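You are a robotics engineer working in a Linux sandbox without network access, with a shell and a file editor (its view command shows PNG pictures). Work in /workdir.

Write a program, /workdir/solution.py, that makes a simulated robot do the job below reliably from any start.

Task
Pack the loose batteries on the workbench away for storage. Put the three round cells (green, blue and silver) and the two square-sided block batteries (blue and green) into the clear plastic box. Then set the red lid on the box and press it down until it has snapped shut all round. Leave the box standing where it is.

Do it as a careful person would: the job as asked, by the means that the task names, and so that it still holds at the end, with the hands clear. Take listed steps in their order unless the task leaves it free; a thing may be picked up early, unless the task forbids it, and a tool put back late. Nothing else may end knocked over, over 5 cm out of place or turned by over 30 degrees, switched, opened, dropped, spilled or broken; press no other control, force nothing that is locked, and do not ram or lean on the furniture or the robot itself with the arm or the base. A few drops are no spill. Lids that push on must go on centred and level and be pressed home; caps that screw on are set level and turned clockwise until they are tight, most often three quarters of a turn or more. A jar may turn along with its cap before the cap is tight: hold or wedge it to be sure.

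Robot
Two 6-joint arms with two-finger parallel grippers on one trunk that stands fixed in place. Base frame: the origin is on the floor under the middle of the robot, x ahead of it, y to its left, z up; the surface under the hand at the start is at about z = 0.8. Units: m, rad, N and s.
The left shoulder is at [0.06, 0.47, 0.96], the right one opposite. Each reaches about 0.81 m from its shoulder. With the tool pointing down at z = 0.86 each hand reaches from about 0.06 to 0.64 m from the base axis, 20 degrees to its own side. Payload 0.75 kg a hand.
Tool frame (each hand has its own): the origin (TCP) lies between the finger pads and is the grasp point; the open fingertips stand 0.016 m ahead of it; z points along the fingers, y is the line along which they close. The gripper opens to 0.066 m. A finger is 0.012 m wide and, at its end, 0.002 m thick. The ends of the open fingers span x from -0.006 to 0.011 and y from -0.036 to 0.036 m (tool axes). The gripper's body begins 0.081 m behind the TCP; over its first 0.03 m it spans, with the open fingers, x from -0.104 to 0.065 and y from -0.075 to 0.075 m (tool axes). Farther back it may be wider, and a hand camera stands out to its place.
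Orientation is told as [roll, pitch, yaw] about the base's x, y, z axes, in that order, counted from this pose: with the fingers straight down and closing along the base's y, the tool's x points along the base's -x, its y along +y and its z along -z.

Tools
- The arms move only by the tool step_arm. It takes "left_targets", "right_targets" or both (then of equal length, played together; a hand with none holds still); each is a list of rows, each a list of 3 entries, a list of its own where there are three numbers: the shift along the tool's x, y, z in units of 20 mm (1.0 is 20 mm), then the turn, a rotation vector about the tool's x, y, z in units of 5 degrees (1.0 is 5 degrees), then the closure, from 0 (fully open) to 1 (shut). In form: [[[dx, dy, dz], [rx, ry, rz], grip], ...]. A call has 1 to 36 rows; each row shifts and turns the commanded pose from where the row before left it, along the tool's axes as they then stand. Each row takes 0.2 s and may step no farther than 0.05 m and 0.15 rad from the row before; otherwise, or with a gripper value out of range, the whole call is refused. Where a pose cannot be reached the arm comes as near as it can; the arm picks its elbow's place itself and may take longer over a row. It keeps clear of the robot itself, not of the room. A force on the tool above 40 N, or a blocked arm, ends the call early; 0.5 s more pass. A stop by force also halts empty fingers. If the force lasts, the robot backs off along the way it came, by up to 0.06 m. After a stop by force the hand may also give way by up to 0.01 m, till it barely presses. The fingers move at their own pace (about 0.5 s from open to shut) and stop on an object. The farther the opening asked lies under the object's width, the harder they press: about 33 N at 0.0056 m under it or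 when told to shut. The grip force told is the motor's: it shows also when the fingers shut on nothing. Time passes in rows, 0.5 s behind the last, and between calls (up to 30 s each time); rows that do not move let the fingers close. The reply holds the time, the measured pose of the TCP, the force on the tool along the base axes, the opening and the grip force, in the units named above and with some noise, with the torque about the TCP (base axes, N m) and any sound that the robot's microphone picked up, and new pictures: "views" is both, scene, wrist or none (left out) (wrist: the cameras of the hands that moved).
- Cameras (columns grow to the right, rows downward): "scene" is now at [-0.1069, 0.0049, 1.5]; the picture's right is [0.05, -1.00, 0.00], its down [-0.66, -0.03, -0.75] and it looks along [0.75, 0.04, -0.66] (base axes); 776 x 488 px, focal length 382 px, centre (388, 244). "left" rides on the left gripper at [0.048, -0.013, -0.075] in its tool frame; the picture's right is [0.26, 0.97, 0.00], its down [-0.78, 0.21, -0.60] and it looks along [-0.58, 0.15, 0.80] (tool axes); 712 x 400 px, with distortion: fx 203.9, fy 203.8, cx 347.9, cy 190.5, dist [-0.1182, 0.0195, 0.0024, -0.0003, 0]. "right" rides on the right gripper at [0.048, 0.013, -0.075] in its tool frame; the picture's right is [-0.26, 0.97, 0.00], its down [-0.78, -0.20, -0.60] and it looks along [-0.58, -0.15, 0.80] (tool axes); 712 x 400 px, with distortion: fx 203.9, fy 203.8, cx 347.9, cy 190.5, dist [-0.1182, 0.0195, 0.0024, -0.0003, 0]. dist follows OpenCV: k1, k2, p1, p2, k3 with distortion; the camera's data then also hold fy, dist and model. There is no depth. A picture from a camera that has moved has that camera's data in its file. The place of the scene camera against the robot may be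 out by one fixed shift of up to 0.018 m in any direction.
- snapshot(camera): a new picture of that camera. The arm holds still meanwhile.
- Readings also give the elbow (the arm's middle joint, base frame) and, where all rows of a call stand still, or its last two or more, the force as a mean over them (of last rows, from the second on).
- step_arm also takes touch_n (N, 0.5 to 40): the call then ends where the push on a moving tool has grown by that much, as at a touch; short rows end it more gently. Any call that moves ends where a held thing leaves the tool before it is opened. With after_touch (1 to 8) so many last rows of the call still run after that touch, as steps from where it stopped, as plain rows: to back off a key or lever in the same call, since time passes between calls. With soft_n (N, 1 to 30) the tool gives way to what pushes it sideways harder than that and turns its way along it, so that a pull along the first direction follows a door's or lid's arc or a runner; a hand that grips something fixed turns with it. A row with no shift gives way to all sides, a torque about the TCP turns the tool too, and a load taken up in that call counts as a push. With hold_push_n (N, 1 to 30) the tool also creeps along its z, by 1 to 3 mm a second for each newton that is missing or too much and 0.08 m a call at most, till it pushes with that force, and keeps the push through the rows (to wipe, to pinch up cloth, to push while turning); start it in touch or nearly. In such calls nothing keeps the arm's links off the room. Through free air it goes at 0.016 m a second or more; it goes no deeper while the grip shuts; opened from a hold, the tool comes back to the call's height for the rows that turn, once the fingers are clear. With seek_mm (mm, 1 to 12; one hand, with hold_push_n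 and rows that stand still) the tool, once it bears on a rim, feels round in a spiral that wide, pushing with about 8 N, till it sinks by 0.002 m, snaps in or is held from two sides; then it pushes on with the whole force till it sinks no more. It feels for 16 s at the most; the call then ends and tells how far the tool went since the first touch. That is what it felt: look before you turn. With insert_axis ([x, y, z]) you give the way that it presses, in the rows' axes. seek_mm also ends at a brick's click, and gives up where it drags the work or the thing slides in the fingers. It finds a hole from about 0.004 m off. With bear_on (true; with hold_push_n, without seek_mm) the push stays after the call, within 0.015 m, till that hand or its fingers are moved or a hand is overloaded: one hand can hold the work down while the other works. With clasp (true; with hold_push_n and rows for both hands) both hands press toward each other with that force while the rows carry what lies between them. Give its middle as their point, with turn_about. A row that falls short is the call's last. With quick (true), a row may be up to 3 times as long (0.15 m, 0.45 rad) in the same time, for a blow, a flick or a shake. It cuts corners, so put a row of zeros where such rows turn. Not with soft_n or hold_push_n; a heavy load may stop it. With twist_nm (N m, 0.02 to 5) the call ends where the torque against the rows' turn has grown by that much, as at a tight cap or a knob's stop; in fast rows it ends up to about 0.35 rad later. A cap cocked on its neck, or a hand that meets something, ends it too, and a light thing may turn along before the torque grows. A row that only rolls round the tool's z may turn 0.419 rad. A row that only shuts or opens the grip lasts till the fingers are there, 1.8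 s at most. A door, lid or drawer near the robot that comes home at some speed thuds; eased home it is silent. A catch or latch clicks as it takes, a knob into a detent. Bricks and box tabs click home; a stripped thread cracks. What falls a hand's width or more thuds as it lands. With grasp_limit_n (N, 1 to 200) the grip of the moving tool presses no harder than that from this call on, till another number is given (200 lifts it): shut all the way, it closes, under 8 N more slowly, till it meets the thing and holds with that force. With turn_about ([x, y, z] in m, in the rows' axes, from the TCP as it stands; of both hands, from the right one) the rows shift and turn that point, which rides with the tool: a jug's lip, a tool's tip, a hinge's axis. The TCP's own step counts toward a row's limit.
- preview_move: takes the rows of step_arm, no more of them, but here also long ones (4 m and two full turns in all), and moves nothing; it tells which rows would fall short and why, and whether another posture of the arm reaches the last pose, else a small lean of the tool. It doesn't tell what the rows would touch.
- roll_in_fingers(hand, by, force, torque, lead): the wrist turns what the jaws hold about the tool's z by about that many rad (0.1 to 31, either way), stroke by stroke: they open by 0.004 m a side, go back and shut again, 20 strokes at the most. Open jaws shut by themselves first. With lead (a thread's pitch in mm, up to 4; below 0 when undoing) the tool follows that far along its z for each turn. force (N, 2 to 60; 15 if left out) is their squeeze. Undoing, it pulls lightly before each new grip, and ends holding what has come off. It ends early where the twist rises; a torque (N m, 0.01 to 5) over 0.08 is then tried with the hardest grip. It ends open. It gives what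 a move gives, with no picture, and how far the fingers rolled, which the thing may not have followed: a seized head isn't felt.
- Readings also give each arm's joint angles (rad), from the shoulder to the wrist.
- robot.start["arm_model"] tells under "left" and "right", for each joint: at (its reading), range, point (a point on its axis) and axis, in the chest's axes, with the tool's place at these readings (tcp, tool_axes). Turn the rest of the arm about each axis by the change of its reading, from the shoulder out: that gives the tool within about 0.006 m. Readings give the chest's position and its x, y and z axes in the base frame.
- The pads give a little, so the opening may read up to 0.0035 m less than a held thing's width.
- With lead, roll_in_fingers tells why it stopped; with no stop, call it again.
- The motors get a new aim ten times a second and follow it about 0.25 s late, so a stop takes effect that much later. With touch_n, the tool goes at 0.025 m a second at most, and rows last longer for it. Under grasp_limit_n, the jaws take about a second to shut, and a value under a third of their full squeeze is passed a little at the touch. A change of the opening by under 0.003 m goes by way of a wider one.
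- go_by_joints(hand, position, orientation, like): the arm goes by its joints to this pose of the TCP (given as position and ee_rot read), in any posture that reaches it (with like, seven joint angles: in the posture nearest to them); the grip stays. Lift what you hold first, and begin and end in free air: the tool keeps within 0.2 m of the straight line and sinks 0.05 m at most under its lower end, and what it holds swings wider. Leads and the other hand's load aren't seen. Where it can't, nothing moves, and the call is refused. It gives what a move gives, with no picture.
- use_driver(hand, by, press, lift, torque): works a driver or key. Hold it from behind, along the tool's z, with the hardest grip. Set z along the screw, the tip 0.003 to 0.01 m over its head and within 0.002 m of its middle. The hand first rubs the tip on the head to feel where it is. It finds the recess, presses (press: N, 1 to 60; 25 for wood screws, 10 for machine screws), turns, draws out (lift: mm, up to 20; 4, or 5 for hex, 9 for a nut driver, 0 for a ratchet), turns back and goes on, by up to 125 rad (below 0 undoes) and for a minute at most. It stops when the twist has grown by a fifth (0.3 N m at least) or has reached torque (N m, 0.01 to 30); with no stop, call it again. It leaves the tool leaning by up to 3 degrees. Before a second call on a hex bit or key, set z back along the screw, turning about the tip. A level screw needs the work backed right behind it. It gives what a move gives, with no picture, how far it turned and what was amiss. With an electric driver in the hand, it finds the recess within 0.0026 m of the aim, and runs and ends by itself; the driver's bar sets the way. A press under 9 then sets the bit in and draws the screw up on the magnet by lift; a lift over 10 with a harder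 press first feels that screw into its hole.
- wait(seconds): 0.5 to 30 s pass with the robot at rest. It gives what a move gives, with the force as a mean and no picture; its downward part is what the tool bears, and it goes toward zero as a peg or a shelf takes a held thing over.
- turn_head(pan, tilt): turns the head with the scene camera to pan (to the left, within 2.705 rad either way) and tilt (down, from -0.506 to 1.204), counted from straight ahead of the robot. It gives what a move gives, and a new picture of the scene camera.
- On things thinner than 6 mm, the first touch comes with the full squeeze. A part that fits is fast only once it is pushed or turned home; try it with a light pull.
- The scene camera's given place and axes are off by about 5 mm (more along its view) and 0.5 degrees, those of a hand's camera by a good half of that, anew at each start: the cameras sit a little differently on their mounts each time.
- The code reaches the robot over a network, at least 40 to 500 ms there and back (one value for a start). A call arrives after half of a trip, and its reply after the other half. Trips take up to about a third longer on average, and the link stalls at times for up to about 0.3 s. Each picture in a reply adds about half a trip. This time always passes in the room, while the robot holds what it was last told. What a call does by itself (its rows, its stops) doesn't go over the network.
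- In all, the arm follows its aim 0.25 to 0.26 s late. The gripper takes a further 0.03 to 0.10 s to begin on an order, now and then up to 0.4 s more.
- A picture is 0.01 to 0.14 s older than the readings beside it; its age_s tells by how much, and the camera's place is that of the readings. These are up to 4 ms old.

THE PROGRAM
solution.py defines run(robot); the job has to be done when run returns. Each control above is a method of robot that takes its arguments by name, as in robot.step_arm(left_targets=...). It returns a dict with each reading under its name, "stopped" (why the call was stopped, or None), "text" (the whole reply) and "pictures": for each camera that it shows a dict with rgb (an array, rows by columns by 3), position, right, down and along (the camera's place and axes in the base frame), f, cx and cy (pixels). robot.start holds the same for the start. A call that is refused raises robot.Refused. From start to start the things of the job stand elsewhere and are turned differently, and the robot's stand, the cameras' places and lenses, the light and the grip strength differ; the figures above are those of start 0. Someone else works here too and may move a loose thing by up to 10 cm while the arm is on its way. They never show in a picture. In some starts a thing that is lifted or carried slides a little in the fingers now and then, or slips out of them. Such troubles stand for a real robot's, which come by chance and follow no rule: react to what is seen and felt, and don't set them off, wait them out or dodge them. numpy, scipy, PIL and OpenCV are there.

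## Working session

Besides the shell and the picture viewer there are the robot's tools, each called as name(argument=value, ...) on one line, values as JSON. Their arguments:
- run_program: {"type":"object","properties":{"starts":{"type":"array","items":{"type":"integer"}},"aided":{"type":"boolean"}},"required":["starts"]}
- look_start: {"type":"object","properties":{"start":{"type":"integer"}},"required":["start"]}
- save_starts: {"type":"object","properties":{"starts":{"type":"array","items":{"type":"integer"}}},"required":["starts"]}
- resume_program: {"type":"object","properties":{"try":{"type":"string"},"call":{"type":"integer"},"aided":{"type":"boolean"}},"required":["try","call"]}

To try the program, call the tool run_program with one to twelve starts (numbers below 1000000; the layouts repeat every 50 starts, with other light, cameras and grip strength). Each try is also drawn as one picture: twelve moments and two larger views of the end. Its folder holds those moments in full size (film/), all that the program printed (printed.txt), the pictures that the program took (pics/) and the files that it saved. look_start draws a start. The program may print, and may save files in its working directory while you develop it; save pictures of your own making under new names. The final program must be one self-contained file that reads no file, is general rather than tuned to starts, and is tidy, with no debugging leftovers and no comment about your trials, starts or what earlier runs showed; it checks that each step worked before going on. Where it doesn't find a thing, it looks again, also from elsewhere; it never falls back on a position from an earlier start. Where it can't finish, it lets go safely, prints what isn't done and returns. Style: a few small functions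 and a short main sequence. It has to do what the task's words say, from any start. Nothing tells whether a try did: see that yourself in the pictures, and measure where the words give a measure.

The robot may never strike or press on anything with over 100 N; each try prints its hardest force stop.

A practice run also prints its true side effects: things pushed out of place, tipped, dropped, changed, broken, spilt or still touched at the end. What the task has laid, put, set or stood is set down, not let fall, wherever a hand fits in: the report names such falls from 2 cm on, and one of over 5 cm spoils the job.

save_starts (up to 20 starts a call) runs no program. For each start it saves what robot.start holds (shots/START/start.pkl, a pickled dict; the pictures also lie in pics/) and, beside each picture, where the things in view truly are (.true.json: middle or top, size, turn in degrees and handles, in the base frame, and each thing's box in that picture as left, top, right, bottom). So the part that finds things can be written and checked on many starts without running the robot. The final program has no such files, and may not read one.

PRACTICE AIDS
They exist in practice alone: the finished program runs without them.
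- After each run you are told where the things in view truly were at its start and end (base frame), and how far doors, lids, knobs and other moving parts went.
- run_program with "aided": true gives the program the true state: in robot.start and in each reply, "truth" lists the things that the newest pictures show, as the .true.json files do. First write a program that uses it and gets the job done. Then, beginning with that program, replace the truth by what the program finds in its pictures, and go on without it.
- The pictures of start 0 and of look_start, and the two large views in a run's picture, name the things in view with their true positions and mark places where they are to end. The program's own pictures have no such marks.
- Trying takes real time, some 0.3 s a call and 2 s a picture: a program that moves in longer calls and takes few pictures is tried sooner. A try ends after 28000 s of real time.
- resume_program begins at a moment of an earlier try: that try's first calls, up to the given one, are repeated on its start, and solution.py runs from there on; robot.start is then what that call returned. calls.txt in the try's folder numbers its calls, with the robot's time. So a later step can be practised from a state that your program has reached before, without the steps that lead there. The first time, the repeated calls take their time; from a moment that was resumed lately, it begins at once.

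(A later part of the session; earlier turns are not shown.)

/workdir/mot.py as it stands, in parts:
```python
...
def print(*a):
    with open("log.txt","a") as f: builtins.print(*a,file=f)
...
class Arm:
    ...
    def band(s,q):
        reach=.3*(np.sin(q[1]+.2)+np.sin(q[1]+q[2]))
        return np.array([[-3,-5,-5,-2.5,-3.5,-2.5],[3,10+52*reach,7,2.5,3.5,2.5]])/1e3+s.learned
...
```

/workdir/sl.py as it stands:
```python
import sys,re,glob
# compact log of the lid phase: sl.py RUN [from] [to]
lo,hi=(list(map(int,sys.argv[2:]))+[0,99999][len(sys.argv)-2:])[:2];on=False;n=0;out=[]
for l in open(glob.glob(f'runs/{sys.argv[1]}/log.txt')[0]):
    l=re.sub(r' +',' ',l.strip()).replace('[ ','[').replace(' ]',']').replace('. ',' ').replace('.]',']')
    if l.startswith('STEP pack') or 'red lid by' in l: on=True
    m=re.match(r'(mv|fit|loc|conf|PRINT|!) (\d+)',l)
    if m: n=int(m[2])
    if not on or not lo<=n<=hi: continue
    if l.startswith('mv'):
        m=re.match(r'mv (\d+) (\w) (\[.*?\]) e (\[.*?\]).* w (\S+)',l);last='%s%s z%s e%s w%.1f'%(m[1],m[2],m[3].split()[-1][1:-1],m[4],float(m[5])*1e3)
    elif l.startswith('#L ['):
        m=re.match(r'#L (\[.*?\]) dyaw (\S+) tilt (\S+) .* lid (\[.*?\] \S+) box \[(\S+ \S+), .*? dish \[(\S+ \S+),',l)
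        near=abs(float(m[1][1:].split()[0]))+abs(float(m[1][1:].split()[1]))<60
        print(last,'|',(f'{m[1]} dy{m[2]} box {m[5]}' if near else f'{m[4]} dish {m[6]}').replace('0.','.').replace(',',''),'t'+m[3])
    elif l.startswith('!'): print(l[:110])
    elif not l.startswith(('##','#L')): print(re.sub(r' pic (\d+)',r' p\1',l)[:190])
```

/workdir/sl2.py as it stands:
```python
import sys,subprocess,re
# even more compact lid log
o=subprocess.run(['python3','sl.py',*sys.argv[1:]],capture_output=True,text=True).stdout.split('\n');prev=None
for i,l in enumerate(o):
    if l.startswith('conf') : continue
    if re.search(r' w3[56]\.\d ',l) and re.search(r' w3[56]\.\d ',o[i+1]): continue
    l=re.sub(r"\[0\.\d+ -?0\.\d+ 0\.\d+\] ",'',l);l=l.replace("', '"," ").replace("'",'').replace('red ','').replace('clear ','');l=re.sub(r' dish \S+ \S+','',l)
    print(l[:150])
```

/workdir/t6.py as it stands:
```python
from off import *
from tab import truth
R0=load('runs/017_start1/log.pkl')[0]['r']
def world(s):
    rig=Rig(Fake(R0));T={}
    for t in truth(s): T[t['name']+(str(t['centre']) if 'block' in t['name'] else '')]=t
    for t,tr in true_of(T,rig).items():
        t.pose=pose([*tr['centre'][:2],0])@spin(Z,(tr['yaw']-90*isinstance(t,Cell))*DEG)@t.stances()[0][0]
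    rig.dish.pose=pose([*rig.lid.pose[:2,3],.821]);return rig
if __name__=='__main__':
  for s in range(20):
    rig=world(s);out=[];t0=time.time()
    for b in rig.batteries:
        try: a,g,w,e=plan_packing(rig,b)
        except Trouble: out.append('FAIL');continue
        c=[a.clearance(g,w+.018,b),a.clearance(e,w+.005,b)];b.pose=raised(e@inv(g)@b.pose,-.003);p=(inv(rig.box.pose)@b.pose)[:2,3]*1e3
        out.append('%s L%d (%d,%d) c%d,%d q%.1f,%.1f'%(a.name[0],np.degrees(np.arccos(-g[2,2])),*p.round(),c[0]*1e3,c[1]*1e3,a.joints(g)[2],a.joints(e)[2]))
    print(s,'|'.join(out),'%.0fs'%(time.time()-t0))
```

```bash
cd /workdir && python3 sl2.py 047_start64 470 640 | cut -c1-140 | head -70; echo ======; python3 sl2.py 047_start67 198 430 | cut -c1-130 | grep -v 'box True' | head -90
```

```text
loc 490 p155 lid True 0.41 yaw 108.1 tilt 0.0 ERR [-1.9 -0 -4.1] -0.9 tt 5 [39/230 36/230 30/260 104/247 25/71] 3.5s
fit 490 p155 lid by [0 -1 3] [5 0 0] yaw 108.6 tilt 4.6 ERR [-1.8 -1.1 -0.8] -0.4 tt 5 s0.58
loc 490 p155 box True 0.30 yaw 172.5 tilt 0.0 ERR [-0.8 -2.9 -0.2] 0.5 tt 0 [86/280 38/117 96/344 0/0 244/344] 4.8s
503r z.8642 e[-2.1 10 -3.4] w35.6 | [.356 -.152 .854] -71.0 t5
fit 506 p162 lid by [0.1 -0.2 -0.1] [0.1 -0.4 -0.5] yaw 108.1 tilt 4.7 ERR [-1.8 -1.3 -0.9] -0.9 tt 5 [70/206]
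519r z.8472 e[-1.4 9.4 -1.7] w35.6 | [.356 -.152 .854] -71.0 t5
521r z.846 e[1.9 5.7 -1.3] w26.4 | [.355 -.149 .854] -72.0 t4
523r z.8629 e[-3.2 10.4 -3] w16.0 | [.349 -.152 .857] -71.0 t5
525r z.861 e[2.4 4.9 -1.8] w15.6 | [.352 -.148 .856] -72.0 t4
527r z.8589 e[1.5 5.3 -2.1] w15.2 | [.355 -.143 .855] -73.0 t3
529r z.9218 e[1 9.9 -7.9] w15.6 | [.353 -.152 .916] -7.0 t5
531r z.9077 e[6.4 6.1 -22] w15.6 | [-12.4 2.3 73] dy2.0 box .348 .09 t3
fit 541 p179 lid by [2 2 -2] [0 2 -1] yaw 174.5 tilt 3.7 ERR [-0.4 -1.3 0.2] 0.5 tt 3 s0.61
loc 541 p179 box True 0.22 yaw 172.6 tilt 0.0 ERR [0.3 -1.6 -0.2] 0.6 tt 0 [63/93 37/126] 1.9s
542r z.8794 e[11.6 6.5 -10] w15.6 | [-8.4 -12.3 47] dy-2.0 box .348 .09 t1
fit 549 p183 lid by [1 -0 5] [2 3 -1] yaw 170.1 tilt 0.3 ERR [-0.4 -1.7 -0.3] 0.1 tt 1 s0.61
550r z.8786 e[9.5 5.2 -10.8] w15.6 | [-5.4 -11.9 47] dy-2.0 box .348 .09 t1
552r z.8781 e[7.8 6.3 -11.3] w15.6 | [-3.3 -12.6 47] dy-2.0 box .348 .09 t1
554r z.8796 e[7.5 5.9 -9.8] w15.6 | [-3.4 -11.6 48] dy-2.0 box .348 .09 t1
556r z.8802 e[7.7 6.1 -9.2] w15.6 | [-3.4 -11.6 49] dy-2.0 box .348 .09 t0
558r z.8817 e[7.7 6.4 -7.7] w15.6 | [-3.4 -11.6 50] dy-2.0 box .348 .09 t1
560r z.8843 e[8.8 6.9 3.9] w15.6 | [-4.3 -12.7 52] dy-2.0 box .348 .09 t2
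562r z.8849 e[8 7.5 4.5] w15.2 | [-9.4 -12.4 52] dy-1.0 box .348 .09 t2
564r z.8765 e[9.9 8.2 3.4] w15.6 | [-14.9 -16.2 45] dy-2.0 box .347 .09 t6
566r z.8779 e[7.4 8.9 4.7] w15.6 | [-12.9 -8.9 46] dy-3.0 box .347 .09 t5
568r z.8791 e[11.4 9.4 6.4] w15.6 | [-17.9 -1.3 48] dy-5.0 box .347 .09 t1
570r z.8789 e[8.1 6.7 -0.2] w21.6 | [-23.5 -18.1 44] dy-7.0 box .349 .089 t17
572r z.8753 e[7.1 5.7 -11.6] w21.6 | [.401 .096 .872] -21.0 t14
loc 594 p200 lid True 0.27 yaw 118.2 tilt 0.0 ERR [-41.7 -0.1 49.9] -7.8 tt 178 [1/153 0/199 23/109 28/116 19/65] 3.4s
fit 594 p200 lid by [19 -2 -25] [-15 -1 -12] yaw 106.5 tilt 15.5 ERR [-22.7 -2.3 24.8] -19.5 tt 178 s0.24
loc 594 p200 box True 0.34 yaw 175.5 tilt 0.0 ERR [0.3 -1.7 -0.2] 0.5 tt 0 [82/267 179/324 145/264 150/273 191/307] 5.0s
PRINT 594 cover: no way to take the lid to the box
loc 607 p203 lid True 0.58 yaw 125.3 tilt 0.0 ERR [-0.3 -0.8 4.9] -0.7 tt 178 [97/246 25/218 23/61] 2.0s
fit 607 p203 lid by [-0 -1 -2] [-0 -3 0] yaw 125.7 tilt 3.0 ERR [-0.8 -2 2.7] -0.3 tt 178 s0.47
loc 607 p203 box True 0.28 yaw 175.8 tilt 0.0 ERR [-0 -2.3 -0.2] 0.8 tt 0 [95/142 38/344 204/297] 2.7s
616l z.8434 e[-4.6 -0.3 -4.6] w35.6 | [.52 .127 .811] -54.0 t178
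fit 622 p207 lid by [-1.7 -1.6 -1.5] [-0.2 1 -0.3] yaw 125.4 tilt 2.0 ERR [-2.5 -3.6 1.2] -0.6 tt 178 [93/209]
627l z.827 e[0.4 4.4 0.5] w35.2 | [.52 .127 .811] -54.0 t178
629l z.8269 e[0.5 4.3 0.4] w34.8 | [.52 .127 .811] -54.0 t178
631l z.8268 e[0.6 4.2 0.3] w34.8 | [.52 .127 .811] -54.0 t178
! 633 step_arm stopped in row 6 (left hand): the force on the tool passed its limit at 40 N (the readings are 
PRINT 633 cover: stopped in row 6 (left hand): the force on the tool passed its limit at 40 N (the readings are from after the stop); the co
STEP cover False 633 t 1138.7
PRINT 633 Not done: the lid is not on the box.
! 634 step_arm None [stops so far: 1, the hardest at 40 N]
! 635 step_arm None [stops so far: 1, the hardest at 40 N]
635l z.8314 e[-0.6 -2.5 3.5] w45.6 | [.52 .127 .811] -54.0 t178
! 637 step_arm None [stops so far: 1, the hardest at 40 N]
! 638 step_arm None [stops so far: 1, the hardest at 40 N]
! 639 step_arm None [stops so far: 1, the hardest at 40 N]
STEP rest True 639 t 1155.5

======
STEP pack True 198 t 394.2
loc 210 p50 lid True 0.54 yaw 90.1 tilt 0.0 ERR [-0.4 -1.6 -0.1] 0.1 tt 0 [67/225 148/252 36/65] 1.9s
fit 210 p50 lid by [0 -0 -1] [-0 0 -0] yaw 90.0 tilt 0.2 ERR [-0.3 -1.7 -0.8] -0.0 tt 0 s0.60
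fit 219 p52 lid by [0.1 -1 -0.4] [0.2 -0.6 -0.7] yaw 89.3 tilt 0.5 ERR [-0.1 -2.7 -1.2] -0.7 tt 0 [92/196]
228r z.8504 e[0.7 -0.8 -0.7] w36.0 | [.41 -.24 .85] -9.0 t0
230r z.8521 e[0.8 0.6 1.8] w19.2 | [.41 -.241 .852] -9.0 t2
232r z.8698 e[1.3 -0.6 0.4] w17.3 | [.409 -.24 .86] -9.0 t8
234r z.87 ew16.6 | [.409 -.24 .86] -9.0 t8
236r z.8709 e[1.4 -0.3 0.9] w16.1 | [.411 -.241 .861] -9.0 t8
238r z.9301 e[0.5 -1.7 0.1] w16.1 | [.408 -.24 .92] -89.0 t8
240r z.9277 e[0.9 -1.4 -2.2] w15.8 | [.409 -.242 .917] -1.0 t8
fit 250 p67 lid by [2 0 1] [-2 0 0] yaw 170.3 tilt 8.4 ERR [0.5 -1.7 -0.7] 0.3 tt 8 s0.60
251r z.9322 e[0.3 -0.9 -1.7] w15.8 | [.408 -.24 .922] -1.0 t9
253r z.8832 e[1.9 0.6 -0.7] w15.8 | [.41 -.239 .873] -1.0 t9
255r z.87 e[-0 -0.1 1.1] w15.8 | [.408 -.24 .86] -1.0 t9
257r z.8733 e[1.6 -1.1 3.3] w65.3 | [.413 -.242 .857] -9.0 t5
loc 272 p74 lid True 0.55 yaw 172.1 tilt 0.0 ERR [-0.8 -1.8 -0.1] 0.1 tt 0 [147/266 100/224 33/61] 1.9s
fit 272 p74 lid by [1 -0 -0] [1 0 0] yaw 172.1 tilt 0.9 ERR [-0.3 -2.2 -0.6] 0.1 tt 0 s0.59
fit 285 p76 lid by [0.9 1.1 2.1] [-0.7 0.2 -0.2] yaw 171.9 tilt 0.3 ERR [0.6 -1.1 1.6] -0.1 tt 0 [110/227]
298l z.8526 e[-0.2 0.3 -2.1] w35.5 | [.416 -.246 .85] -6.0 t0
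300l z.8516 e[-0.2 0.6 -1] w0.0 | [.418 -.249 .85] -6.0 t0
302l z.8696 e[-1.4 0.5 -3.2] w0.0 | [.418 -.249 .85] -6.0 t0
304l z.8685 e[-0.6 0.5 -1.1] w0.0 | [.418 -.249 .85] -6.0 t0
306l z.8684 e[-0.1 -0 -0.1] w0.0 | [.418 -.249 .85] -6.0 t0
PRINT 307 cover: the fingers missed the lid
308l z.8682 e[-0.2 0.1 -0.2] w12.0 | [.418 -.249 .85] -6.0 t0
loc 322 p91 lid True 0.50 yaw 174.0 tilt 0.0 ERR [-0.1 -1.5 -0.1] 0.0 tt 0 [128/256 81/223 32/61] 1.8s
fit 322 p91 lid by [1 -0 -0] [1 0 0] yaw 174.2 tilt 0.5 ERR [0.6 -1.8 -0.6] 0.2 tt 0 s0.55
fit 329 p93 lid by [0.8 0.7 2.1] [-0.4 -0 -0.2] yaw 174.0 tilt 0.2 ERR [1.4 -1 1.5] 0.0 tt 0 [98/231]
340l z.8518 e[-0.3 0.4 -2.6] w36.0 | [.418 -.249 .85] -6.0 t0
342l z.8523 e[-0.8 -0.4 0.5] w27.6 | [.418 -.249 .85] -6.0 t0
344l z.8668 e[-1.8 -0.6 -5.7] w17.3 | [.419 -.247 .857] -5.0 t5
346l z.8672 e[-0 -0.2 0.4] w16.6 | [.419 -.247 .857] -5.0 t6
348l z.867 e[0.1 0.1 -0.2] w16.1 | [.419 -.247 .857] -5.0 t6
350l z.9215 e[-0.6 0.5 -9.2] w16.1 | [.419 -.247 .911] -4.0 t6
352l z.9304 e[-1.9 -1.3 -0.4] w15.8 | [-2 1.1 91] dy1.0 box .381 -.035 t6
fit 362 p109 lid by [3 1 3] [-3 -1 2] yaw 146.3 tilt 6.3 ERR [1.3 -2 0.4] 0.3 tt 6 s0.68
363l z.8917 e[-1.9 -0.2 0] w15.8 | [-1.8 6.1 53] dy.0 box .381 -.035 t5
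fit 370 p113 lid by [0 0 -0] [0 0 -0] yaw 145.1 tilt 4.7 ERR [0.9 -1.8 0.2] 0.1 tt 5 s0.71
371l z.8907 e[-0.2 -0 -1.1] w15.8 | [-3.4 4.9 52] dy1.0 box .381 -.035 t5
373l z.8834 e[-0.7 -0.4 0.5] w15.8 | [-2.6 5.5 45] dy.0 box .381 -.035 t4
375l z.884 e[0.5 -0.5 1.2] w15.8 | [.3 5 45] dy.0 box .38 -.034 t4
377l z.8772 e[0 -0.9 2.3] w15.8 | [1.9 6.1 40] dy.0 box .38 -.034 t6
379l z.8772 e[-1.6 -1.5 2.3] w16.1 | [.6 2.8 40] dy-1.0 box .379 -.03 t6
381l z.8785 e[-0.9 -2 3.2] w16.1 | [-1.1 1.7 41] dy-2.0 box .378 -.03 t3
383l z.8781 e[-0.5 -0.4 -0.4] w22.1 | [-.5 4.4 36] dy-1.0 box .378 -.03 t9
loc 406 p125 lid True 0.52 yaw 146.5 tilt 4.8 ERR [1.6 -1.7 3] 0.5 tt 9 [24/241 81/266 117/253 46/201 42/67] 3.4s
fit 406 p125 lid by [-1 -0 -3] [3 -7 -1] yaw 146.2 tilt 9.0 ERR [1.1 -2.1 -0.1] 0.2 tt 9 s0.81
loc 406 p125 box False 0.08 yaw 145.5 tilt 0.0 ERR [3.3 -6.9 -0.2] -1.5 tt 0 [1/58 0/0 0/0 5/24 0/0] 3.9s
! 412 step_arm None [heard: snap]
loc 430 p130 lid True 0.77 yaw 147.3 tilt 0.0 ERR [0.8 -1.6 -0.1] -0.7 tt 0 [147/236 162/272 143/236 146/202 59/68] 4.1s
fit 430 p130 lid by [0 -0 -0] [0 0 0] yaw 147.3 tilt 0.4 ERR [1.2 -1.8 -0.2] -0.7 tt 0 s0.74
loc 430 p130 box False 0.08 yaw 145.5 tilt 0.0 ERR [2.3 -6.9 -0.2] -1.5 tt 0 [0/22 0/0 0/0 9/28 0/0] 4.4s
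STEP cover True 430 t 832.5
```

```bash
cd /workdir && grep -h '^  !' runs/047_start59/log.txt | cut -c1-300; awk '/^    mv 13[5-9] |^    mv 1[456][0-9] |^  loc 1[3-6][0-9] |^PRINT|^##/' runs/047_start69/log.txt | sed 's/  */ /g' | cut -c1-190 | head -50
```

```text
  ! 272 step_arm None ['right hand out of reach, approached as far as the arm can: row 5 (row 5: joint 4 at its end (1 is at the shoulder); short by 0.008 m and 0.035 rad)']
  ! 288 step_arm None ['right hand out of reach, approached as far as the arm can: row 1 (row 1: joint 4 at its end (1 is at the shoulder); short by 0.007 m and 0.017 rad)']
  ! 331 step_arm None ['heard: snap']
## box [0.385, -0.002, 0.83] 35.0 0 ('green ', [181, 59, 7], -35, 90) ('blue r', [132, 93, 7], -35, 90) ('silver', [83, 127, 7], -35, 90) ('block0', [229, 41, 24], -21, 0) ('block1', [122, -
 mv 135 l [ 0.382 -0.009 0.8987] e [ 1.3 -0.5 -2.2] [ 0.3 0. -0. ] q [-0.98 0.76 0.95 -0.03 1.27 0.18] F [12.0, -16.3, 2.9] w 0.0126 t 290.4
 loc 139 pic 37 clear box True 0.31 [ 0.3869 -0.0017 0.8298] yaw 34.6 tilt 0.0 ERR [ 1.9 0.3 -0.2] -0.4 tt 0 ['86/273', '105/216'] 2.2s
 mv 140 l [0.426 0.024 0.8994] e [ 0.8 1.6 -1.2] [ 0.1 -0.1 0.2] q [-0.96 0.75 0.98 0.21 1.24 0. ] F [-8.7, 13.2, -4.7] w 0.0126 t 297.4
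 loc 144 pic 39 clear box True 0.26 [ 0.387 -0.0012 0.8298] yaw 35.1 tilt 0.0 ERR [ 2. 0.8 -0.2] 0.1 tt 0 ['72/248', '130/251'] 7.8s
 mv 145 l [ 0.3818 -0.0077 0.9017] e [ 1.1 -0. 0.8] [ 0.1 -0.4 -0. ] q [-0.98 0.74 0.96 -0.02 1.26 0.19] F [-11.2, 16.2, -5.4] w 0.0126 t 304.6
 loc 149 pic 41 clear box True 0.34 [ 0.387 -0.0016 0.8298] yaw 34.6 tilt 0.0 ERR [ 2. 0.4 -0.2] -0.4 tt 0 ['88/274', '108/221'] 2.4s
 mv 150 l [0.425 0.0223 0.899 ] e [-0.2 -0.3 -1.5] [0.3 0.1 0.1] q [-0.97 0.75 0.97 0.21 1.25 0. ] F [-9.2, 13.4, -5.6] w 0.0126 t 311.7
 loc 154 pic 43 clear box True 0.26 [ 0.387 -0.0013 0.8298] yaw 35.1 tilt 0.0 ERR [ 2. 0.7 -0.2] 0.1 tt 0 ['79/247', '138/252'] 3.2s
 mv 155 l [ 0.3801 -0.0072 0.8969] e [-0.6 0.5 -4. ] [ 0.4 -0.1 -0. ] q [-0.98 0.75 0.97 -0.03 1.25 0.19] F [-4.8, 7.8, -5.2] w 0.0126 t 318.8
 loc 159 pic 45 clear box True 0.36 [ 0.3874 -0.002 0.8298] yaw 35.2 tilt 0.0 ERR [ 2.4 -0. -0.2] 0.2 tt 0 ['95/271', '97/211'] 3.0s
PRINT 159 pack: no way to set the green cell down in the box
 mv 160 l [ 0.3794 -0.0065 0.9242] e [-1. 1. -3.5] [ 0.4 0.2 -0.1] q [-0.98 0.73 0.91 -0.03 1.34 0.19] F [-5.9, 8.3, -5.8] w 0.0126 t 326.1
 mv 161 l [0.4994 0.1499 0.8936] e [-0.5 -1. 0.7] [-0.5 -0. 0. ] q [-0.59 0.67 1.13 -0.14 1.23 1.05] F [4.3, -4.4, -1.2] w 0.0126 t 328.9
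 mv 162 l [0.4996 0.1513 0.8839] e [-0.2 0.4 1. ] [-0. -0. 0.1] q [-0.59 0.68 1.15 -0.13 1.21 1.05] F [5.5, -4.3, -0.8] w 0.0126 t 330.5
 mv 163 l [0.4988 0.151 0.8353] e [-1. 0.1 2.4] [-0.3 0.1 0.1] q [-0.59 0.73 1.22 -0.14 1.09 1.07] F [1.5, -1.9, -0.1] w 0.0126 t 333.0
 mv 164 l [0.5002 0.1504 0.8187] e [ 0.3 -0.5 0.8] [-0.2 0.1 0.1] q [-0.59 0.76 1.22 -0.14 1.06 1.08] F [9.0, -5.8, -0.7] w 0.0126 t 334.6
 mv 165 l [0.5 0.1505 0.8187] e [-0.2 0.1 0. ] [ 0. 0. -0.] q [-0.59 0.76 1.22 -0.14 1.06 1.08] F [6.4, -4.1, -0.7] w 0.0306 t 336.7
 mv 166 l [0.4988 0.1512 0.8917] e [-1.2 0.7 -2. ] [-0. 0.2 0.3] q [-0.59 0.67 1.14 -0.14 1.23 1.05] F [4.5, -2.4, -0.1] w 0.0306 t 339.5
 mv 167 l [0.3219 0.5215 1.0526] e [-1.2 -1.4 0.6] [-0.8 -0.9 -0.1] q [ 0.21 -0.51 2.11 -0.02 1.19 0.01] F [8.6, 1.4, 4.9] w 0.0306 t 345.5
 mv 168 l [0.5469 0.1646 0.9151] e [-0.3 0.6 -0.4] [-0.1 0.2 0.2] q [-0.68 0.65 1.15 0.37 1.09 -1.05] F [5.2, -3.9, 0.5] w 0.0658 t 351.7
## box [0.376, 0.0, 0.83] 34.0 0 ('green ', [4, -9, 11], -4, 90) ('blue r', [-37, 4, 11], 0, 90) ('silver', [-52, -1, 11], 1, 90) ('block0', [240, 39, 47], -24, 1) ('block1', [30, 10, 28], 2
## box [0.373, -0.004, 0.83] 34.0 0 ('green ', [4, -7, 11], -4, 90) ('blue r', [-37, 4, 11], -1, 90) ('silver', [-53, 1, 11], 1, 90) ('block0', [244, 40, 47], -24, 1) ('block1', [29, 11, 28]
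## box [0.376, -0.002, 0.83] 34.0 0 ('green ', [3, -8, 11], -5, 90) ('blue r', [-38, 5, 11], -1, 90) ('silver', [-53, 1, 11], 0, 90) ('block0', [241, 40, 47], -24, 1) ('block1', [29, 11, 28]
## box [0.376, -0.002, 0.83] 34.0 0 ('green ', [3, -8, 11], -5, 90) ('blue r', [-38, 5, 11], -1, 90) ('silver', [-53, 1, 11], 0, 90) ('block0', [241, 40, 47], -24, 1) ('block1', [29, 11, 28]
```

```bash
cd /workdir && python3 sl.py 047_start67 255 346 | cut -c1-150; grep -E '^    mv (28[0-9]|29[0-9]|30[0-2]) l' runs/047_start67/log.txt | sed 's/  */ /g'| cut -c1-200; grep -E '^    mv (27[0-3]|28[6-9]) r' runs/047_start59/log.txt | sed 's/  */ /g'| cut -c1-200; cat grips.py; python3 grips.py 047_start67 285 299 301 341 343 345
```

```text
255r z.87 e[-0 -0.1 1.1] w15.8 | [.408 -.24 .86] -1.0 dish .41 -.24 t9
257r z.8733 e[1.6 -1.1 3.3] w65.3 | [.413 -.242 .857] -9.0 dish .412 -.242 t5
loc 272 p74 red lid True 0.55 [0.4092 -0.2428 0.8499] yaw 172.1 tilt 0.0 ERR [-0.8 -1.8 -0.1] 0.1 tt 0 ['147/266', '100/224', '33/61'] 1.9s
conf 272 red lid 0.59 ['165/267', '131/225', '35/61']
fit 272 p74 red lid by [1 -0 -0] [1 0 0] [0.4097 -0.2432 0.8494] yaw 172.1 tilt 0.9 ERR [-0.3 -2.2 -0.6] 0.1 tt 0 s0.59
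loc 272 p74 clear box True 0.50 [0.3814 -0.0368 0.8298] yaw 145.4 tilt 0.0 ERR [0.4 -1.8 -0.2] 0.4 tt 0 ['7/35', '22/91', '190/344'] 2.3s
conf 278 red lid 0.60 ['26/38']
fit 285 p76 red lid by [0.9 1.1 2.1] [-0.7 0.2 -0.2] [0.4106 -0.2421 0.8516] yaw 171.9 tilt 0.3 ERR [0.6 -1.1 1.6] -0.1 tt 0 ['110/227']
286l z.8509 e[-3.2 1.3 -9] w35.5 | [.41 -.241 .85] -8.0 dish .41 -.24 t0
288l z.8556 e[-1.9 -0.6 -4.3] w35.5 | [.41 -.241 .85] -8.0 dish .41 -.24 t0
290l z.8551 e[-0.8 -0.1 -4.9] w35.5 | [.41 -.241 .85] -8.0 dish .41 -.24 t0
292l z.8556 e[-0.5 -0.4 -4.3] w35.5 | [.41 -.241 .85] -8.0 dish .41 -.24 t0
294l z.8526 e[-1 2.4 -7.3] w35.5 | [.41 -.241 .85] -8.0 dish .41 -.24 t0
296l z.8501 e[-0.2 1.4 -4.6] w35.5 | [.416 -.246 .85] -6.0 dish .41 -.24 t0
298l z.8526 e[-0.2 0.3 -2.1] w35.5 | [.416 -.246 .85] -6.0 dish .41 -.24 t0
300l z.8516 e[-0.2 0.6 -1] w0.0 | [.418 -.249 .85] -6.0 dish .412 -.243 t0
302l z.8696 e[-1.4 0.5 -3.2] w0.0 | [.418 -.249 .85] -6.0 dish .412 -.243 t0
304l z.8685 e[-0.6 0.5 -1.1] w0.0 | [.418 -.249 .85] -6.0 dish .412 -.243 t0
306l z.8684 e[-0.1 -0 -0.1] w0.0 | [.418 -.249 .85] -6.0 dish .412 -.243 t0
PRINT 307 cover: the fingers missed the red lid
308l z.8682 e[-0.2 0.1 -0.2] w12.0 | [.418 -.249 .85] -6.0 dish .412 -.243 t0
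loc 322 p91 red lid True 0.50 [0.4179 -0.2505 0.8499] yaw 174.0 tilt 0.0 ERR [-0.1 -1.5 -0.1] 0.0 tt 0 ['128/256', '81/223', '32/61'] 1.8s
conf 322 red lid 0.55 ['143/255', '122/224', '32/60']
fit 322 p91 red lid by [1 -0 -0] [1 0 0] [0.4186 -0.2508 0.8494] yaw 174.2 tilt 0.5 ERR [0.6 -1.8 -0.6] 0.2 tt 0 s0.55
loc 322 p91 clear box True 0.53 [0.3813 -0.0369 0.8298] yaw 145.5 tilt 0.0 ERR [0.3 -1.9 -0.2] 0.5 tt 0 ['6/35', '24/100', '182/344'] 2.6s
conf 326 red lid 0.56 ['22/34']
fit 329 p93 red lid by [0.8 0.7 2.1] [-0.4 -0 -0.2] [0.4194 -0.25 0.8515] yaw 174.0 tilt 0.2 ERR [1.4 -1 1.5] 0.0 tt 0 ['98/231']
330l z.8572 e[1.3 1.4 -2.4] w36.0 | [.418 -.249 .85] -6.0 dish .412 -.243 t0
332l z.8612 e[0.6 -1 1.6] w36.0 | [.418 -.249 .85] -6.0 dish .412 -.243 t0
334l z.861 e[1.3 -0.1 1.4] w36.0 | [.418 -.249 .85] -6.0 dish .412 -.243 t0
336l z.86 e[0.6 0.2 0.4] w36.0 | [.418 -.249 .85] -6.0 dish .412 -.243 t0
338l z.8511 e[-0.3 0.9 -3.3] w36.0 | [.418 -.249 .85] -6.0 dish .412 -.243 t0
340l z.8518 e[-0.3 0.4 -2.6] w36.0 | [.418 -.249 .85] -6.0 dish .412 -.243 t0
342l z.8523 e[-0.8 -0.4 0.5] w27.6 | [.418 -.249 .85] -6.0 dish .413 -.243 t0
344l z.8668 e[-1.8 -0.6 -5.7] w17.3 | [.419 -.247 .857] -5.0 dish .416 -.245 t5
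346l z.8672 e[-0 -0.2 0.4] w16.6 | [.419 -.247 .857] -5.0 dish .416 -.245 t6
 mv 280 l [ 0.3112 -0.1775 0.8644] e [-3.3 0.3 -9.3] [ 0.6 0.3 -0.3] q [-1.33 0.9 1.23 -1.42 -0.54 2.72] F [0.9, -5.8, -0.8] w 0.0355 t 563.5
 mv 281 l [ 0.3122 -0.1772 0.8645] e [-2.3 0.6 -9.2] [ 0.5 0.2 -0.1] q [-1.33 0.9 1.23 -1.41 -0.55 2.71] F [1.8, -10.3, -2.6] w 0.0355 t 564.7
 mv 282 l [ 0.3127 -0.1769 0.8646] e [-1.8 0.9 -9.2] [ 0.5 0.3 -0.2] q [-1.33 0.9 1.23 -1.41 -0.54 2.71] F [1.1, -4.2, -1.4] w 0.0355 t 565.9
 mv 283 l [ 0.3134 -0.176 0.8647] e [-1.1 1.7 -9. ] [0.8 0.2 0.1] q [-1.33 0.9 1.23 -1.42 -0.55 2.72] F [1.3, -5.4, -3.3] w 0.0355 t 567.3
 mv 286 l [ 0.3226 -0.1846 0.8509] e [-3.2 1.3 -9. ] [ 1. 0.3 -0.3] q [-1.31 0.96 1.16 -1.39 -0.53 2.7 ] F [-0.4, 2.6, -0.5] w 0.0355 t 570.0
 mv 288 l [ 0.3238 -0.1864 0.8556] e [-1.9 -0.6 -4.3] [ 0.3 -0.2 -0.1] q [-1.31 0.96 1.15 -1.38 -0.53 2.69] F [-2.2, 2.5, -0.9] w 0.0355 t 571.5
 mv 290 l [ 0.3249 -0.1859 0.8551] e [-0.8 -0.1 -4.9] [ 0.2 0.2 -0. ] q [-1.31 0.96 1.15 -1.38 -0.53 2.69] F [-1.5, 1.6, -1.3] w 0.0355 t 572.8
 mv 292 l [ 0.3252 -0.1863 0.8556] e [-0.5 -0.4 -4.3] [ 0.1 0.1 -0.1] q [-1.31 0.96 1.15 -1.38 -0.53 2.69] F [1.5, -10.2, -3.7] w 0.0355 t 574.2
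 mv 294 l [ 0.3248 -0.1834 0.8526] e [-1. 2.4 -7.3] [0.7 0.4 0. ] q [-1.31 0.96 1.17 -1.38 -0.53 2.69] F [-1.0, 3.5, -2.8] w 0.0355 t 575.7
 mv 296 l [ 0.3356 -0.1942 0.8501] e [-0.2 1.4 -4.6] [0.5 0.2 0.1] q [-1.3 1.01 1.07 -1.44 -0.51 2.77] F [-2.6, 12.1, 2.0] w 0.0355 t 577.7
 mv 298 l [ 0.3356 -0.1954 0.8526] e [-0.2 0.3 -2.1] [-0. -0. 0.] q [-1.3 1.01 1.07 -1.43 -0.51 2.75] F [4.1, -13.2, -5.3] w 0.0355 t 579.2
 mv 300 l [ 0.3354 -0.1947 0.8516] e [-0.2 0.6 -1. ] [ 0.2 -0. -0. ] q [-1.3 1.01 1.07 -1.43 -0.51 2.75] F [-0.3, 2.4, 0.9] w 0.0 t 582.0
 mv 302 l [ 0.3351 -0.1936 0.8696] e [-1.4 0.5 -3.2] [ 0. -0. -0.] q [-1.3 1. 1.13 -1.11 -0.6 2.37] F [5.0, -15.6, -3.5] w 0.0 t 585.2
 mv 272 r [ 0.2877 -0.1313 0.8999] e [ 0.3 -0.5 9.8] [-1.7 0. 1.4] q [ 0.89 0.33 2.63 3.05 1.24 -1.53] F [-4.6, -8.0, 9.7] w 0.0159 t 576.8
 mv 286 r [ 0.2874 -0.128 0.8952] e [-0.2 2.1 5.1] [-1.6 0.2 1.8] q [ 0.9 0.38 2.62 3.06 1.29 -1.54] F [-2.4, 0.5, -5.8] w 0.0159 t 589.3
 mv 288 r [ 0.2875 -0.1279 0.8951] e [-0.1 2.1 5. ] [-1.6 0.2 1.8] q [ 0.9 0.38 2.62 3.06 1.29 -1.54] F [-1.7, 1.6, -6.1] w 0.0159 t 590.6
import sys,cv2,numpy as np
from rec import load
L=load(f'runs/{sys.argv[1]}/log.pkl');ims=[]
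for n in map(int,sys.argv[2:]):
    l=next(l for l in L if l['n']>=n and l['cam']!='scene');im=l['pic']['rgb'][...,::-1]
    im=im[80:220,260:420] if l['cam']=='right' else im[80:220,280:440]
    im=(255*(im/255.)**.6).astype(np.uint8)
    im=cv2.resize(im,None,fx=3,fy=3,interpolation=cv2.INTER_CUBIC);cv2.putText(im,str(n),(4,20),0,.7,(0,255,255),2);ims.append(im)
while len(ims)%4: ims.append(0*ims[0])
cv2.imwrite('v/m.png',np.vstack([np.hstack(ims[i:i+4]) for i in range(0,len(ims),4)]))
```

```bash
cd /workdir && cat > bd.py <<'E'
import sys,numpy as np,glob
np.set_printoptions(precision=2,suppress=True,linewidth=200)
B=np.loadtxt(f'runs/{sys.argv[1]}/band.txt');side=int(sys.argv[2])
B=B[B[:,0]==side]
for b in B[int(sys.argv[3]):int(sys.argv[4])]:
    q,d,e,L=b[1:7],b[7:13],b[13:19],b[19:31].reshape(2,6)
    print(q[1:5],'d',(d[1:3]*1e3).round(),'e',(e*1e3).round(),'L',(L[:,1:3].T*1e3).round().ravel(),int(b[31]))
E
python3 bd.py 047_start67 1 -75 -25
```

```text
[-0.5  2.1  0.   1.2] d [-695.  736.] e [ 22.  -8.  -0. -26.  -1.  23.] L [0. 0. 0. 0.] 22
[0.38 1.57 0.72 0.85] d [ 887. -534.] e [ -6.  -4.  -3.   9.  10. -10.] L [ 0. -3. -0.  0.] 30
[ 0.28  1.64 -0.67  0.78] d [-92.  79.] e [-1. -4. -2.  0. -3. -5.] L [-2. -3. -0. -1.] 12
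[ 0.71  1.14 -0.98  1.39] d [ 433. -502.] e [-4. -4.  6. -6. -1. -2.] L [-2. -5. -1. -1.] 9
[0.65 0.82 0.   1.5 ] d [ -56. -330.] e [ -0.   4. -10.   0.   4.  -3.] L [-3. -5. -1.  1.] 10
[0.29 1.86 1.26 0.74] d [-364. 1047.] e [-1. -3.  0.  9.  1. -6.] L [-3. -3. -1. -3.] 17
[0.82 0.94 0.97 1.44] d [ 534. -919.] e [ 0. -4.  7.  6. -2.  2.] L [-3. -4. -0. -3.] 15
[ 0.4   1.47 -0.67  0.88] d [-416.  532.] e [  2.  -4.   5. -11.  -4.  11.] L [-5. -4. -0.  0.] 17
[-0.5  2.1  0.   1.2] d [-898.  622.] e [ 22.  -1.  -1. -26.  -1.  24.] L [-5. -6.  1.  0.] 18
[0.61 1.22 0.04 1.41] d [1116. -878.] e [-0. -0. -7. -1.  6. -4.] L [-5. -6.  1.  0.] 23
[0.61 1.22 0.04 1.41] d [-1.  9.] e [-1.  0. -7.  2.  1.  0.] L [-5. -6.  1. -2.] 1
[0.67 1.29 0.04 1.29] d [71. 56.] e [-2. -0. -7. -0.  4.  2.] L [-5. -6. -2. -2.] 6
[0.67 1.29 0.04 1.29] d [0. 7.] e [-2. -2.  4. -1. -2.  2.] L [-5. -6. -4. -2.] 1
[0.67 1.28 0.04 1.3 ] d [-40. -27.] e [-2.  1.  1. -0. -2. -2.] L [-5. -6. -3. -2.] 3
[0.81 0.88 0.07 1.02] d [21. 66.] e [ -0.  11. -11.   1.  16.   1.] L [-5. -6. -3. -2.] 18
[0.82 0.9  0.08 0.99] d [-3. 33.] e [-1.  2. -1.  5.  4. -5.] L [-1. -6. -7. -2.] 1
[0.88 0.97 0.09 0.87] d [61. 53.] e [-2.  5. -8. -2.  8.  2.] L [-1. -5. -7. -2.] 5
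[0.73 0.85 0.04 1.41] d [-90. -33.] e [ -1.  -7.  16.   5. -16.  -4.] L [  1.  -5. -10.  -2.] 9
[ 0.69  1.08 -0.05  1.37] d [-36. 221.] e [ -3.  -2.  14.  -4. -16.  -1.] L [  1.  -8. -10.   2.] 6
[ 0.69  1.08 -0.05  1.37] d [  1. -10.] e [-1. -2.  7. -1. -3.  3.] L [ 1. -9. -6.  2.] 1
[ 0.74  1.15 -0.05  1.24] d [65. 51.] e [ -2. -14.  11.  -1.  -6.   1.] L [ 1. -9. -6.  5.] 5
[ 0.74  1.15 -0.05  1.24] d [ 14. -11.] e [-2. -3. -3. -0. -0. -0.] L [-3. -9. -2.  5.] 1
[ 0.74  1.15 -0.05  1.24] d [3. 3.] e [-2.  1. -4. -0.  7. -0.] L [-5. -9. -2.  4.] 1
[ 0.74  1.15 -0.05  1.25] d [-37. -27.] e [-0.  1.  2. -0. -2. -1.] L [-4. -9. -4.  4.] 3
[0.69 1.1  0.08 0.94] d [16. 30.] e [-0. -0.  7.  7.  2. -4.] L [-4. -8. -4.  4.] 12
[0.7  1.11 0.09 0.92] d [13.  4.] e [-1. -3. -0.  8.  7. -3.] L [-4. -8. -1.  4.] 1
[0.77 1.17 0.1  0.8 ] d [74. 44.] e [-1.  1. -5.  6.  2. -3.] L [-6. -8. -2.  4.] 6
[0.73 0.84 0.04 1.41] d [  31. -243.] e [ -3.   5. -13.   5.  10.  -1.] L [-5. -8. -3.  4.] 6
[ 0.81  0.87 -0.16  1.38] d [70. 37.] e [-2. -1. -5. -3.  4. -2.] L [-3. -8. -3.  0.] 8
[ 0.81  0.85 -0.16  1.39] d [ 7. -4.] e [ 1.  1. -4. -3. -1. -0.] L [-3. -8. -5.  0.] 1
[ 0.86  0.94 -0.17  1.26] d [54. 71.] e [-0. -7.  7. -4. -4.  6.] L [-3. -8. -5. -1.] 6
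[ 0.86  0.94 -0.17  1.26] d [ 7. -7.] e [-0. -2.  3. -6. -0.  0.] L [-6. -8. -2. -1.] 1
[ 0.85  0.93 -0.17  1.27] d [-39. -27.] e [  2.   8. -10.  -5.   2.   4.] L [-7. -8. -2. -0.] 3
[0.66 1.16 0.28 0.98] d [45. 69.] e [ 2. -0.  4.  8. -7. -8.] L [-7. -5. -2. -4.] 19
[0.67 1.18 0.29 0.96] d [12.  8.] e [ 1.  4. -9.  6.  1. -3.] L [-7. -5. -1. -4.] 1
[0.67 1.18 0.29 0.96] d [-4.  9.] e [ 0.  2. -2.  4.  5. -2.] L [-5. -5. -4. -4.] 1
[0.74 1.24 0.32 0.84] d [72. 43.] e [ 2.  4. -8. -3.  6.  6.] L [-5. -4. -5. -4.] 5
[0.73 0.85 0.04 1.41] d [  59. -306.] e [ 0.  2.  3.  3.  1. -2.] L [-4. -4. -8. -4.] 9
[-0.5  2.1  0.   1.2] d [-1229.  1245.] e [ 20.  -5.   9. -27. -11.  20.] L [-3. -4. -8. -3.] 25
[ 0.8   0.87 -0.89  0.87] d [ 1301. -1238.] e [  1.   1.  -9.  12.   8. -13.] L [-3. -6. -5. -3.] 27
[-0.5  2.1  0.   1.2] d [-1296.  1236.] e [ 15.  -3.   9. -29.  -7.  27.] L [-3. -6. -5. -6.] 26
[-0.5  2.1  0.   0.5] d [  5. -12.] e [ 12.  -6.  12. -33.  -8.  23.] L [-3. -8. -1. -6.] 6
[ 0.77  1.21 -1.64 -0.53] d [1275. -901.] e [ -4.  13.  12. -12.  -4.   7.] L [-5. -8. -1. -2.] 27
[ 0.89  1.22 -1.42 -0.55] d [111. -12.] e [-7. 13.  2. -2. -2.  1.] L [-1. -8. -1.  2.] 6
[ 0.89  1.22 -1.42 -0.55] d [-13.  -3.] e [-4. 12.  3.  4.  1. -7.] L [ 3. -8. -1.  3.] 2
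[ 0.89  1.22 -1.42 -0.55] d [-12.  -3.] e [ -3.  13.   2.   6.  -1. -10.] L [ 3. -4. -1.  3.] 1
[ 0.89  1.22 -1.42 -0.55] d [-13.  -2.] e [ -2.  12.   4.  10.   2. -12.] L [ 3.  0. -1.  3.] 1
[ 0.89  1.22 -1.42 -0.55] d [-12.  -4.] e [-2. 11.  4. -0. -3. -2.] L [ 3.  4. -1.  3.] 1
[ 0.95  1.16 -1.38 -0.53] d [ 52. -72.] e [-4.  9.  6. -6.  2.  6.] L [ 3.  8. -1.  4.] 2
[ 0.95  1.16 -1.38 -0.53] d [-9. -6.] e [-4.  9. -4.  3. -5. -1.] L [ 6.  8. -1.  6.] 1
```

```bash
cd /workdir && cat > bd2.py <<'E'
import sys,numpy as np,glob
np.set_printoptions(precision=2,suppress=True,linewidth=200)
for f in sorted(glob.glob(f'runs/{sys.argv[1]}/band.txt')):
  A=np.loadtxt(f)
  for side in (1,-1):
    B=A[A[:,0]==side];flips=np.r_[0,np.cumsum(np.diff(np.sign(B[:,5]))!=0)]
    park=(abs(B[:,2]+.5)<.01)&(abs(abs(B[:,5])-1.2)<.01)
    print(f[5:17],side,*[f'{k}:'+str((np.median(B[park&(flips==k),13:19],axis=0)*1e3).round().astype(int).tolist()).replace(' ','') for k in np.unique(flips) if (park&(flips==k)).any()])
E
python3 bd2.py '047_*'; python3 bd.py 047_start67 1 0 200 | grep -F '[-0.5  2.1'
```

```text
047_start104 1 0:[19,-10,-1,-25,3,23] 1:[-8,-11,3,-1,-8,0] 2:[4,-3,-3,-1,1,6]
047_start104 -1 0:[-21,-5,3,25,-2,-22]
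047_start113 1 0:[19,-8,15,-29,-7,21]
047_start113 -1 0:[-24,-1,4,26,-3,-26]
047_start58/ 1 0:[17,-5,14,-24,-6,18]
047_start58/ -1 0:[-18,1,0,23,-1,-22]
047_start59/ 1 0:[19,-2,11,-29,-9,23]
047_start59/ -1 0:[-7,0,-1,22,2,-7]
047_start61/ 1 0:[14,-1,1,-23,-1,16]
047_start61/ -1 0:[-27,3,3,32,-4,-31]
047_start62/ 1 0:[13,-2,13,-23,-7,15]
047_start62/ -1 0:[-14,-3,12,17,-2,-13]
047_start63/ 1 0:[0,-7,1,-6,0,-2]
047_start63/ -1 0:[-22,-10,5,28,-6,-26]
047_start64/ 1 0:[11,0,-1,-16,-1,13] 1:[13,-22,11,-4,0,-24]
047_start64/ -1 0:[22,-7,3,-46,21,42]
047_start65/ 1 0:[3,-3,6,-17,-6,1]
047_start65/ -1 0:[-29,1,4,32,-7,-30]
047_start67/ 1 0:[21,-4,4,-26,-4,23] 1:[-3,-14,5,2,-2,1] 2:[-3,-9,2,2,-2,-6]
047_start67/ -1 0:[-17,-5,6,18,-3,-19]
047_start68/ 1 0:[8,-3,5,-21,-6,8]
047_start68/ -1 0:[-28,-4,13,30,-8,-28]
047_start69/ 1 0:[10,-9,11,-20,-4,15]
047_start69/ -1 0:[-23,-2,5,23,-4,-23]
[-0.5  2.1  0.   1.2] d [-695.  736.] e [ 22.  -8.  -0. -26.  -1.  23.] L [0. 0. 0. 0.] 22
[-0.5  2.1  0.   1.2] d [-898.  622.] e [ 22.  -1.  -1. -26.  -1.  24.] L [-5. -6.  1.  0.] 18
[-0.5  2.1  0.   1.2] d [-1229.  1245.] e [ 20.  -5.   9. -27. -11.  20.] L [-3. -4. -8. -3.] 25
[-0.5  2.1  0.   1.2] d [-1296.  1236.] e [ 15.  -3.   9. -29.  -7.  27.] L [-3. -6. -5. -6.] 26
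[-0.5  2.1  0.   0.5] d [  5. -12.] e [ 12.  -6.  12. -33.  -8.  23.] L [-3. -8. -1. -6.] 6
[-0.5  2.1  0.  -1.2] d [-1266.   788.] e [ -3. -13.   3.   4.  -2.  -1.] L [ 6. 12.  2.  5.] 31
[-0.5  2.1  0.  -1.2] d [-672. -221.] e [ -2. -16.   7.   0.  -2.   3.] L [11. 12.  1.  6.] 20
[-0.5  2.1  0.  -0.5] d [16. -7.] e [-4. -7. -4. -7.  2. 11.] L [11.  8.  1.  9.] 6
[-0.5  2.1  0.   1.2] d [-1241.  1278.] e [ -3. -10.   3.   9.  -2. -10.] L [8. 8. 1. 9.] 25
[-0.5  2.1  0.   1.2] d [-1114.  1058.] e [-2. -5.  0.  2. -3. -6.] L [ 7.  6.  2. 10.] 25
[-0.5  2.1  0.   1.2] d [-881.  431.] e [-3. -9.  2.  2.  0. -0.] L [10.  7.  2.  6.] 18
```

```bash
cd /workdir && cp -r src src_bak2 && cat t7.py && cat t20.py | head -40 && grep -h 'red lid by' runs/04[4-7]_*/log.txt | grep -E 'tt ([6-9]|1[0-9]) s' | sed -E 's/.*by (\[[^]]*\]) (\[[^]]*\]) \[[^]]* 0\.(9[0-9]*) *\].*/\1 \2/;t;d' | tr -d '.' | tr -s ' ' | paste -sd' ' | fold -w 200
```

```text
from t6 import *
def parked(rig):
    for a in rig.arms: a.q=np.array([0.2*a.side,-.5,2.1,0,1.2,0])
    for b in rig.batteries: b.pose=None
def show(rig):
  t0=time.time()
  for i in range(3):
    try: p=plan_lid(rig)
    except Trouble: print('FAIL');return
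    a=p.arm;A=p.entry(p.start);low=not p.onto_box();B=(p.tipped(p.goal) if low else p.landing(*LANDING[-1]))@p.flat;az=lambda T:np.degrees(np.arctan2(T[1,2],T[0,2]))
    print('    %s b%d r%d az %.0f>%.0f cost %.1f clr %s q %s %s %.0fs'%(a.name[0],p.bend,np.sign(p.roll),az(A),az(B),p.cost(),(rig.clearance(carried(np.array([A,B]),HAND_BODY),a,[rig.lid])*1e3).round(),a.joints(A,p.bend)[2:].round(1),a.joints(B,p.bend)[2:].round(1),time.time()-t0))
    if not low: return
    rig.lid.pose=p.goal
if __name__=='__main__':
  for s in range(20):
    rig=world(s);parked(rig);print(s,round(yaw(rig.box))%180,rig.box.pose[:2,3],rig.lid.pose[:2,3],end='');show(rig)
from t6 import *
import os
def plan_cost(rig,battery):
    tools, widths, gc = grasps(battery);places, pc = berths(rig, battery, battery.pose);options=[]
    for arm in rig.arms:
        q = arm.joints(tools);costs = gc + strain(q) + 0.1 * strain(arm.joints(raised(tools, HOVER)))
        options += [(cost + squeeze(arm.clearance(tool, width + 0.018, [battery,*rig.arms]), 6 * MM), arm, tool, width) for cost, tool, width in zip(costs, tools, widths) if cost < np.inf]
    best,plan=100,None;options.sort(key=lambda o:o[0])
    for cost, arm, tool, width in options:
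        more, place = best_berth(arm, battery, width, places @ inv(battery.pose) @ tool, pc, best - cost)
        if place is not None: best,plan=cost+more,(arm.name[0],round(cost,1),round(more,1))
    return best,plan,[(n,round(min([o[0] for o in options if o[1].name[0]==n],default=99),1)) for n in 'lr']
def sample(seed):
    rng=np.random.default_rng(seed);s=seed%20;rig=world(s)
    for a in rig.arms: a.q=np.array([0.2*a.side,-.5,2.1,0,1.2,0])
    k=rng.integers(5);b=rig.batteries[k];far=np.sign(rig.box.pose[:3,0]@(rig.box.pose[:3,3]-rig.left.shoulder))
    for o,x in zip(rig.batteries[:k],(50,30,10,-45)):
        o.pose=rig.box.pose@pose([far*x*MM,0,(.011 if isinstance(o,Cell) else .026)-.03])@(spin(X,np.pi/2) if isinstance(o,Cell) else np.eye(4))
    p=b.pose
    while True:
        a=rng.uniform(0,7);b.pose=pose(rng.uniform(.05,.1)*np.array([np.cos(a),np.sin(a),0]))@p
        body=carried(b.pose,b.corners);L=rig.lid.pose[0,3]
        if min(t.distance(body).min() for t in rig.known() if t is not b)>.012 and not rig.box.spans(b) and L-.1<b.pose[0,3]<L+.2: return s,rig,b
if __name__=='__main__':
  for seed in range(int(sys.argv[1]),int(sys.argv[2])):
    s,rig,b=sample(seed);t0=time.time();c,p,g=plan_cost(rig,b)
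    print('%5.1f'%c,seed,s,b.name,b.pose[:2,3],'box',rig.box.pose[:2,3],p,g,'%.0fs'%(time.time()-t0),flush=True)
[ 0 -2 -2] [-3 -0 1] [ 2 -2 -6] [3 2 2] [ 1 0 -2] [-1 0 -2] [-1 -1 -1] [-0 1 -0] [-6 0 -2] [-2 2 4] [ 7 -1 -4] [-2 -1 -5] [-4 -2 -7] [-4 4 1] [-0 2 -2] [-1 0 -1] [-8 -5 -3] [-3 1 6] [ 5 5 -4] [-4 -2 -
7] [ 1 -7 14] [13 2 3] [-2 1 0] [-1 1 -0] [2 0 1] [-2 0 0] [3 1 3] [-3 -1 2] [-0 3 -1] [-1 0 -0] [-1 2 0] [-0 1 -2] [ 3 -1 -2] [-0 0 -1]
```

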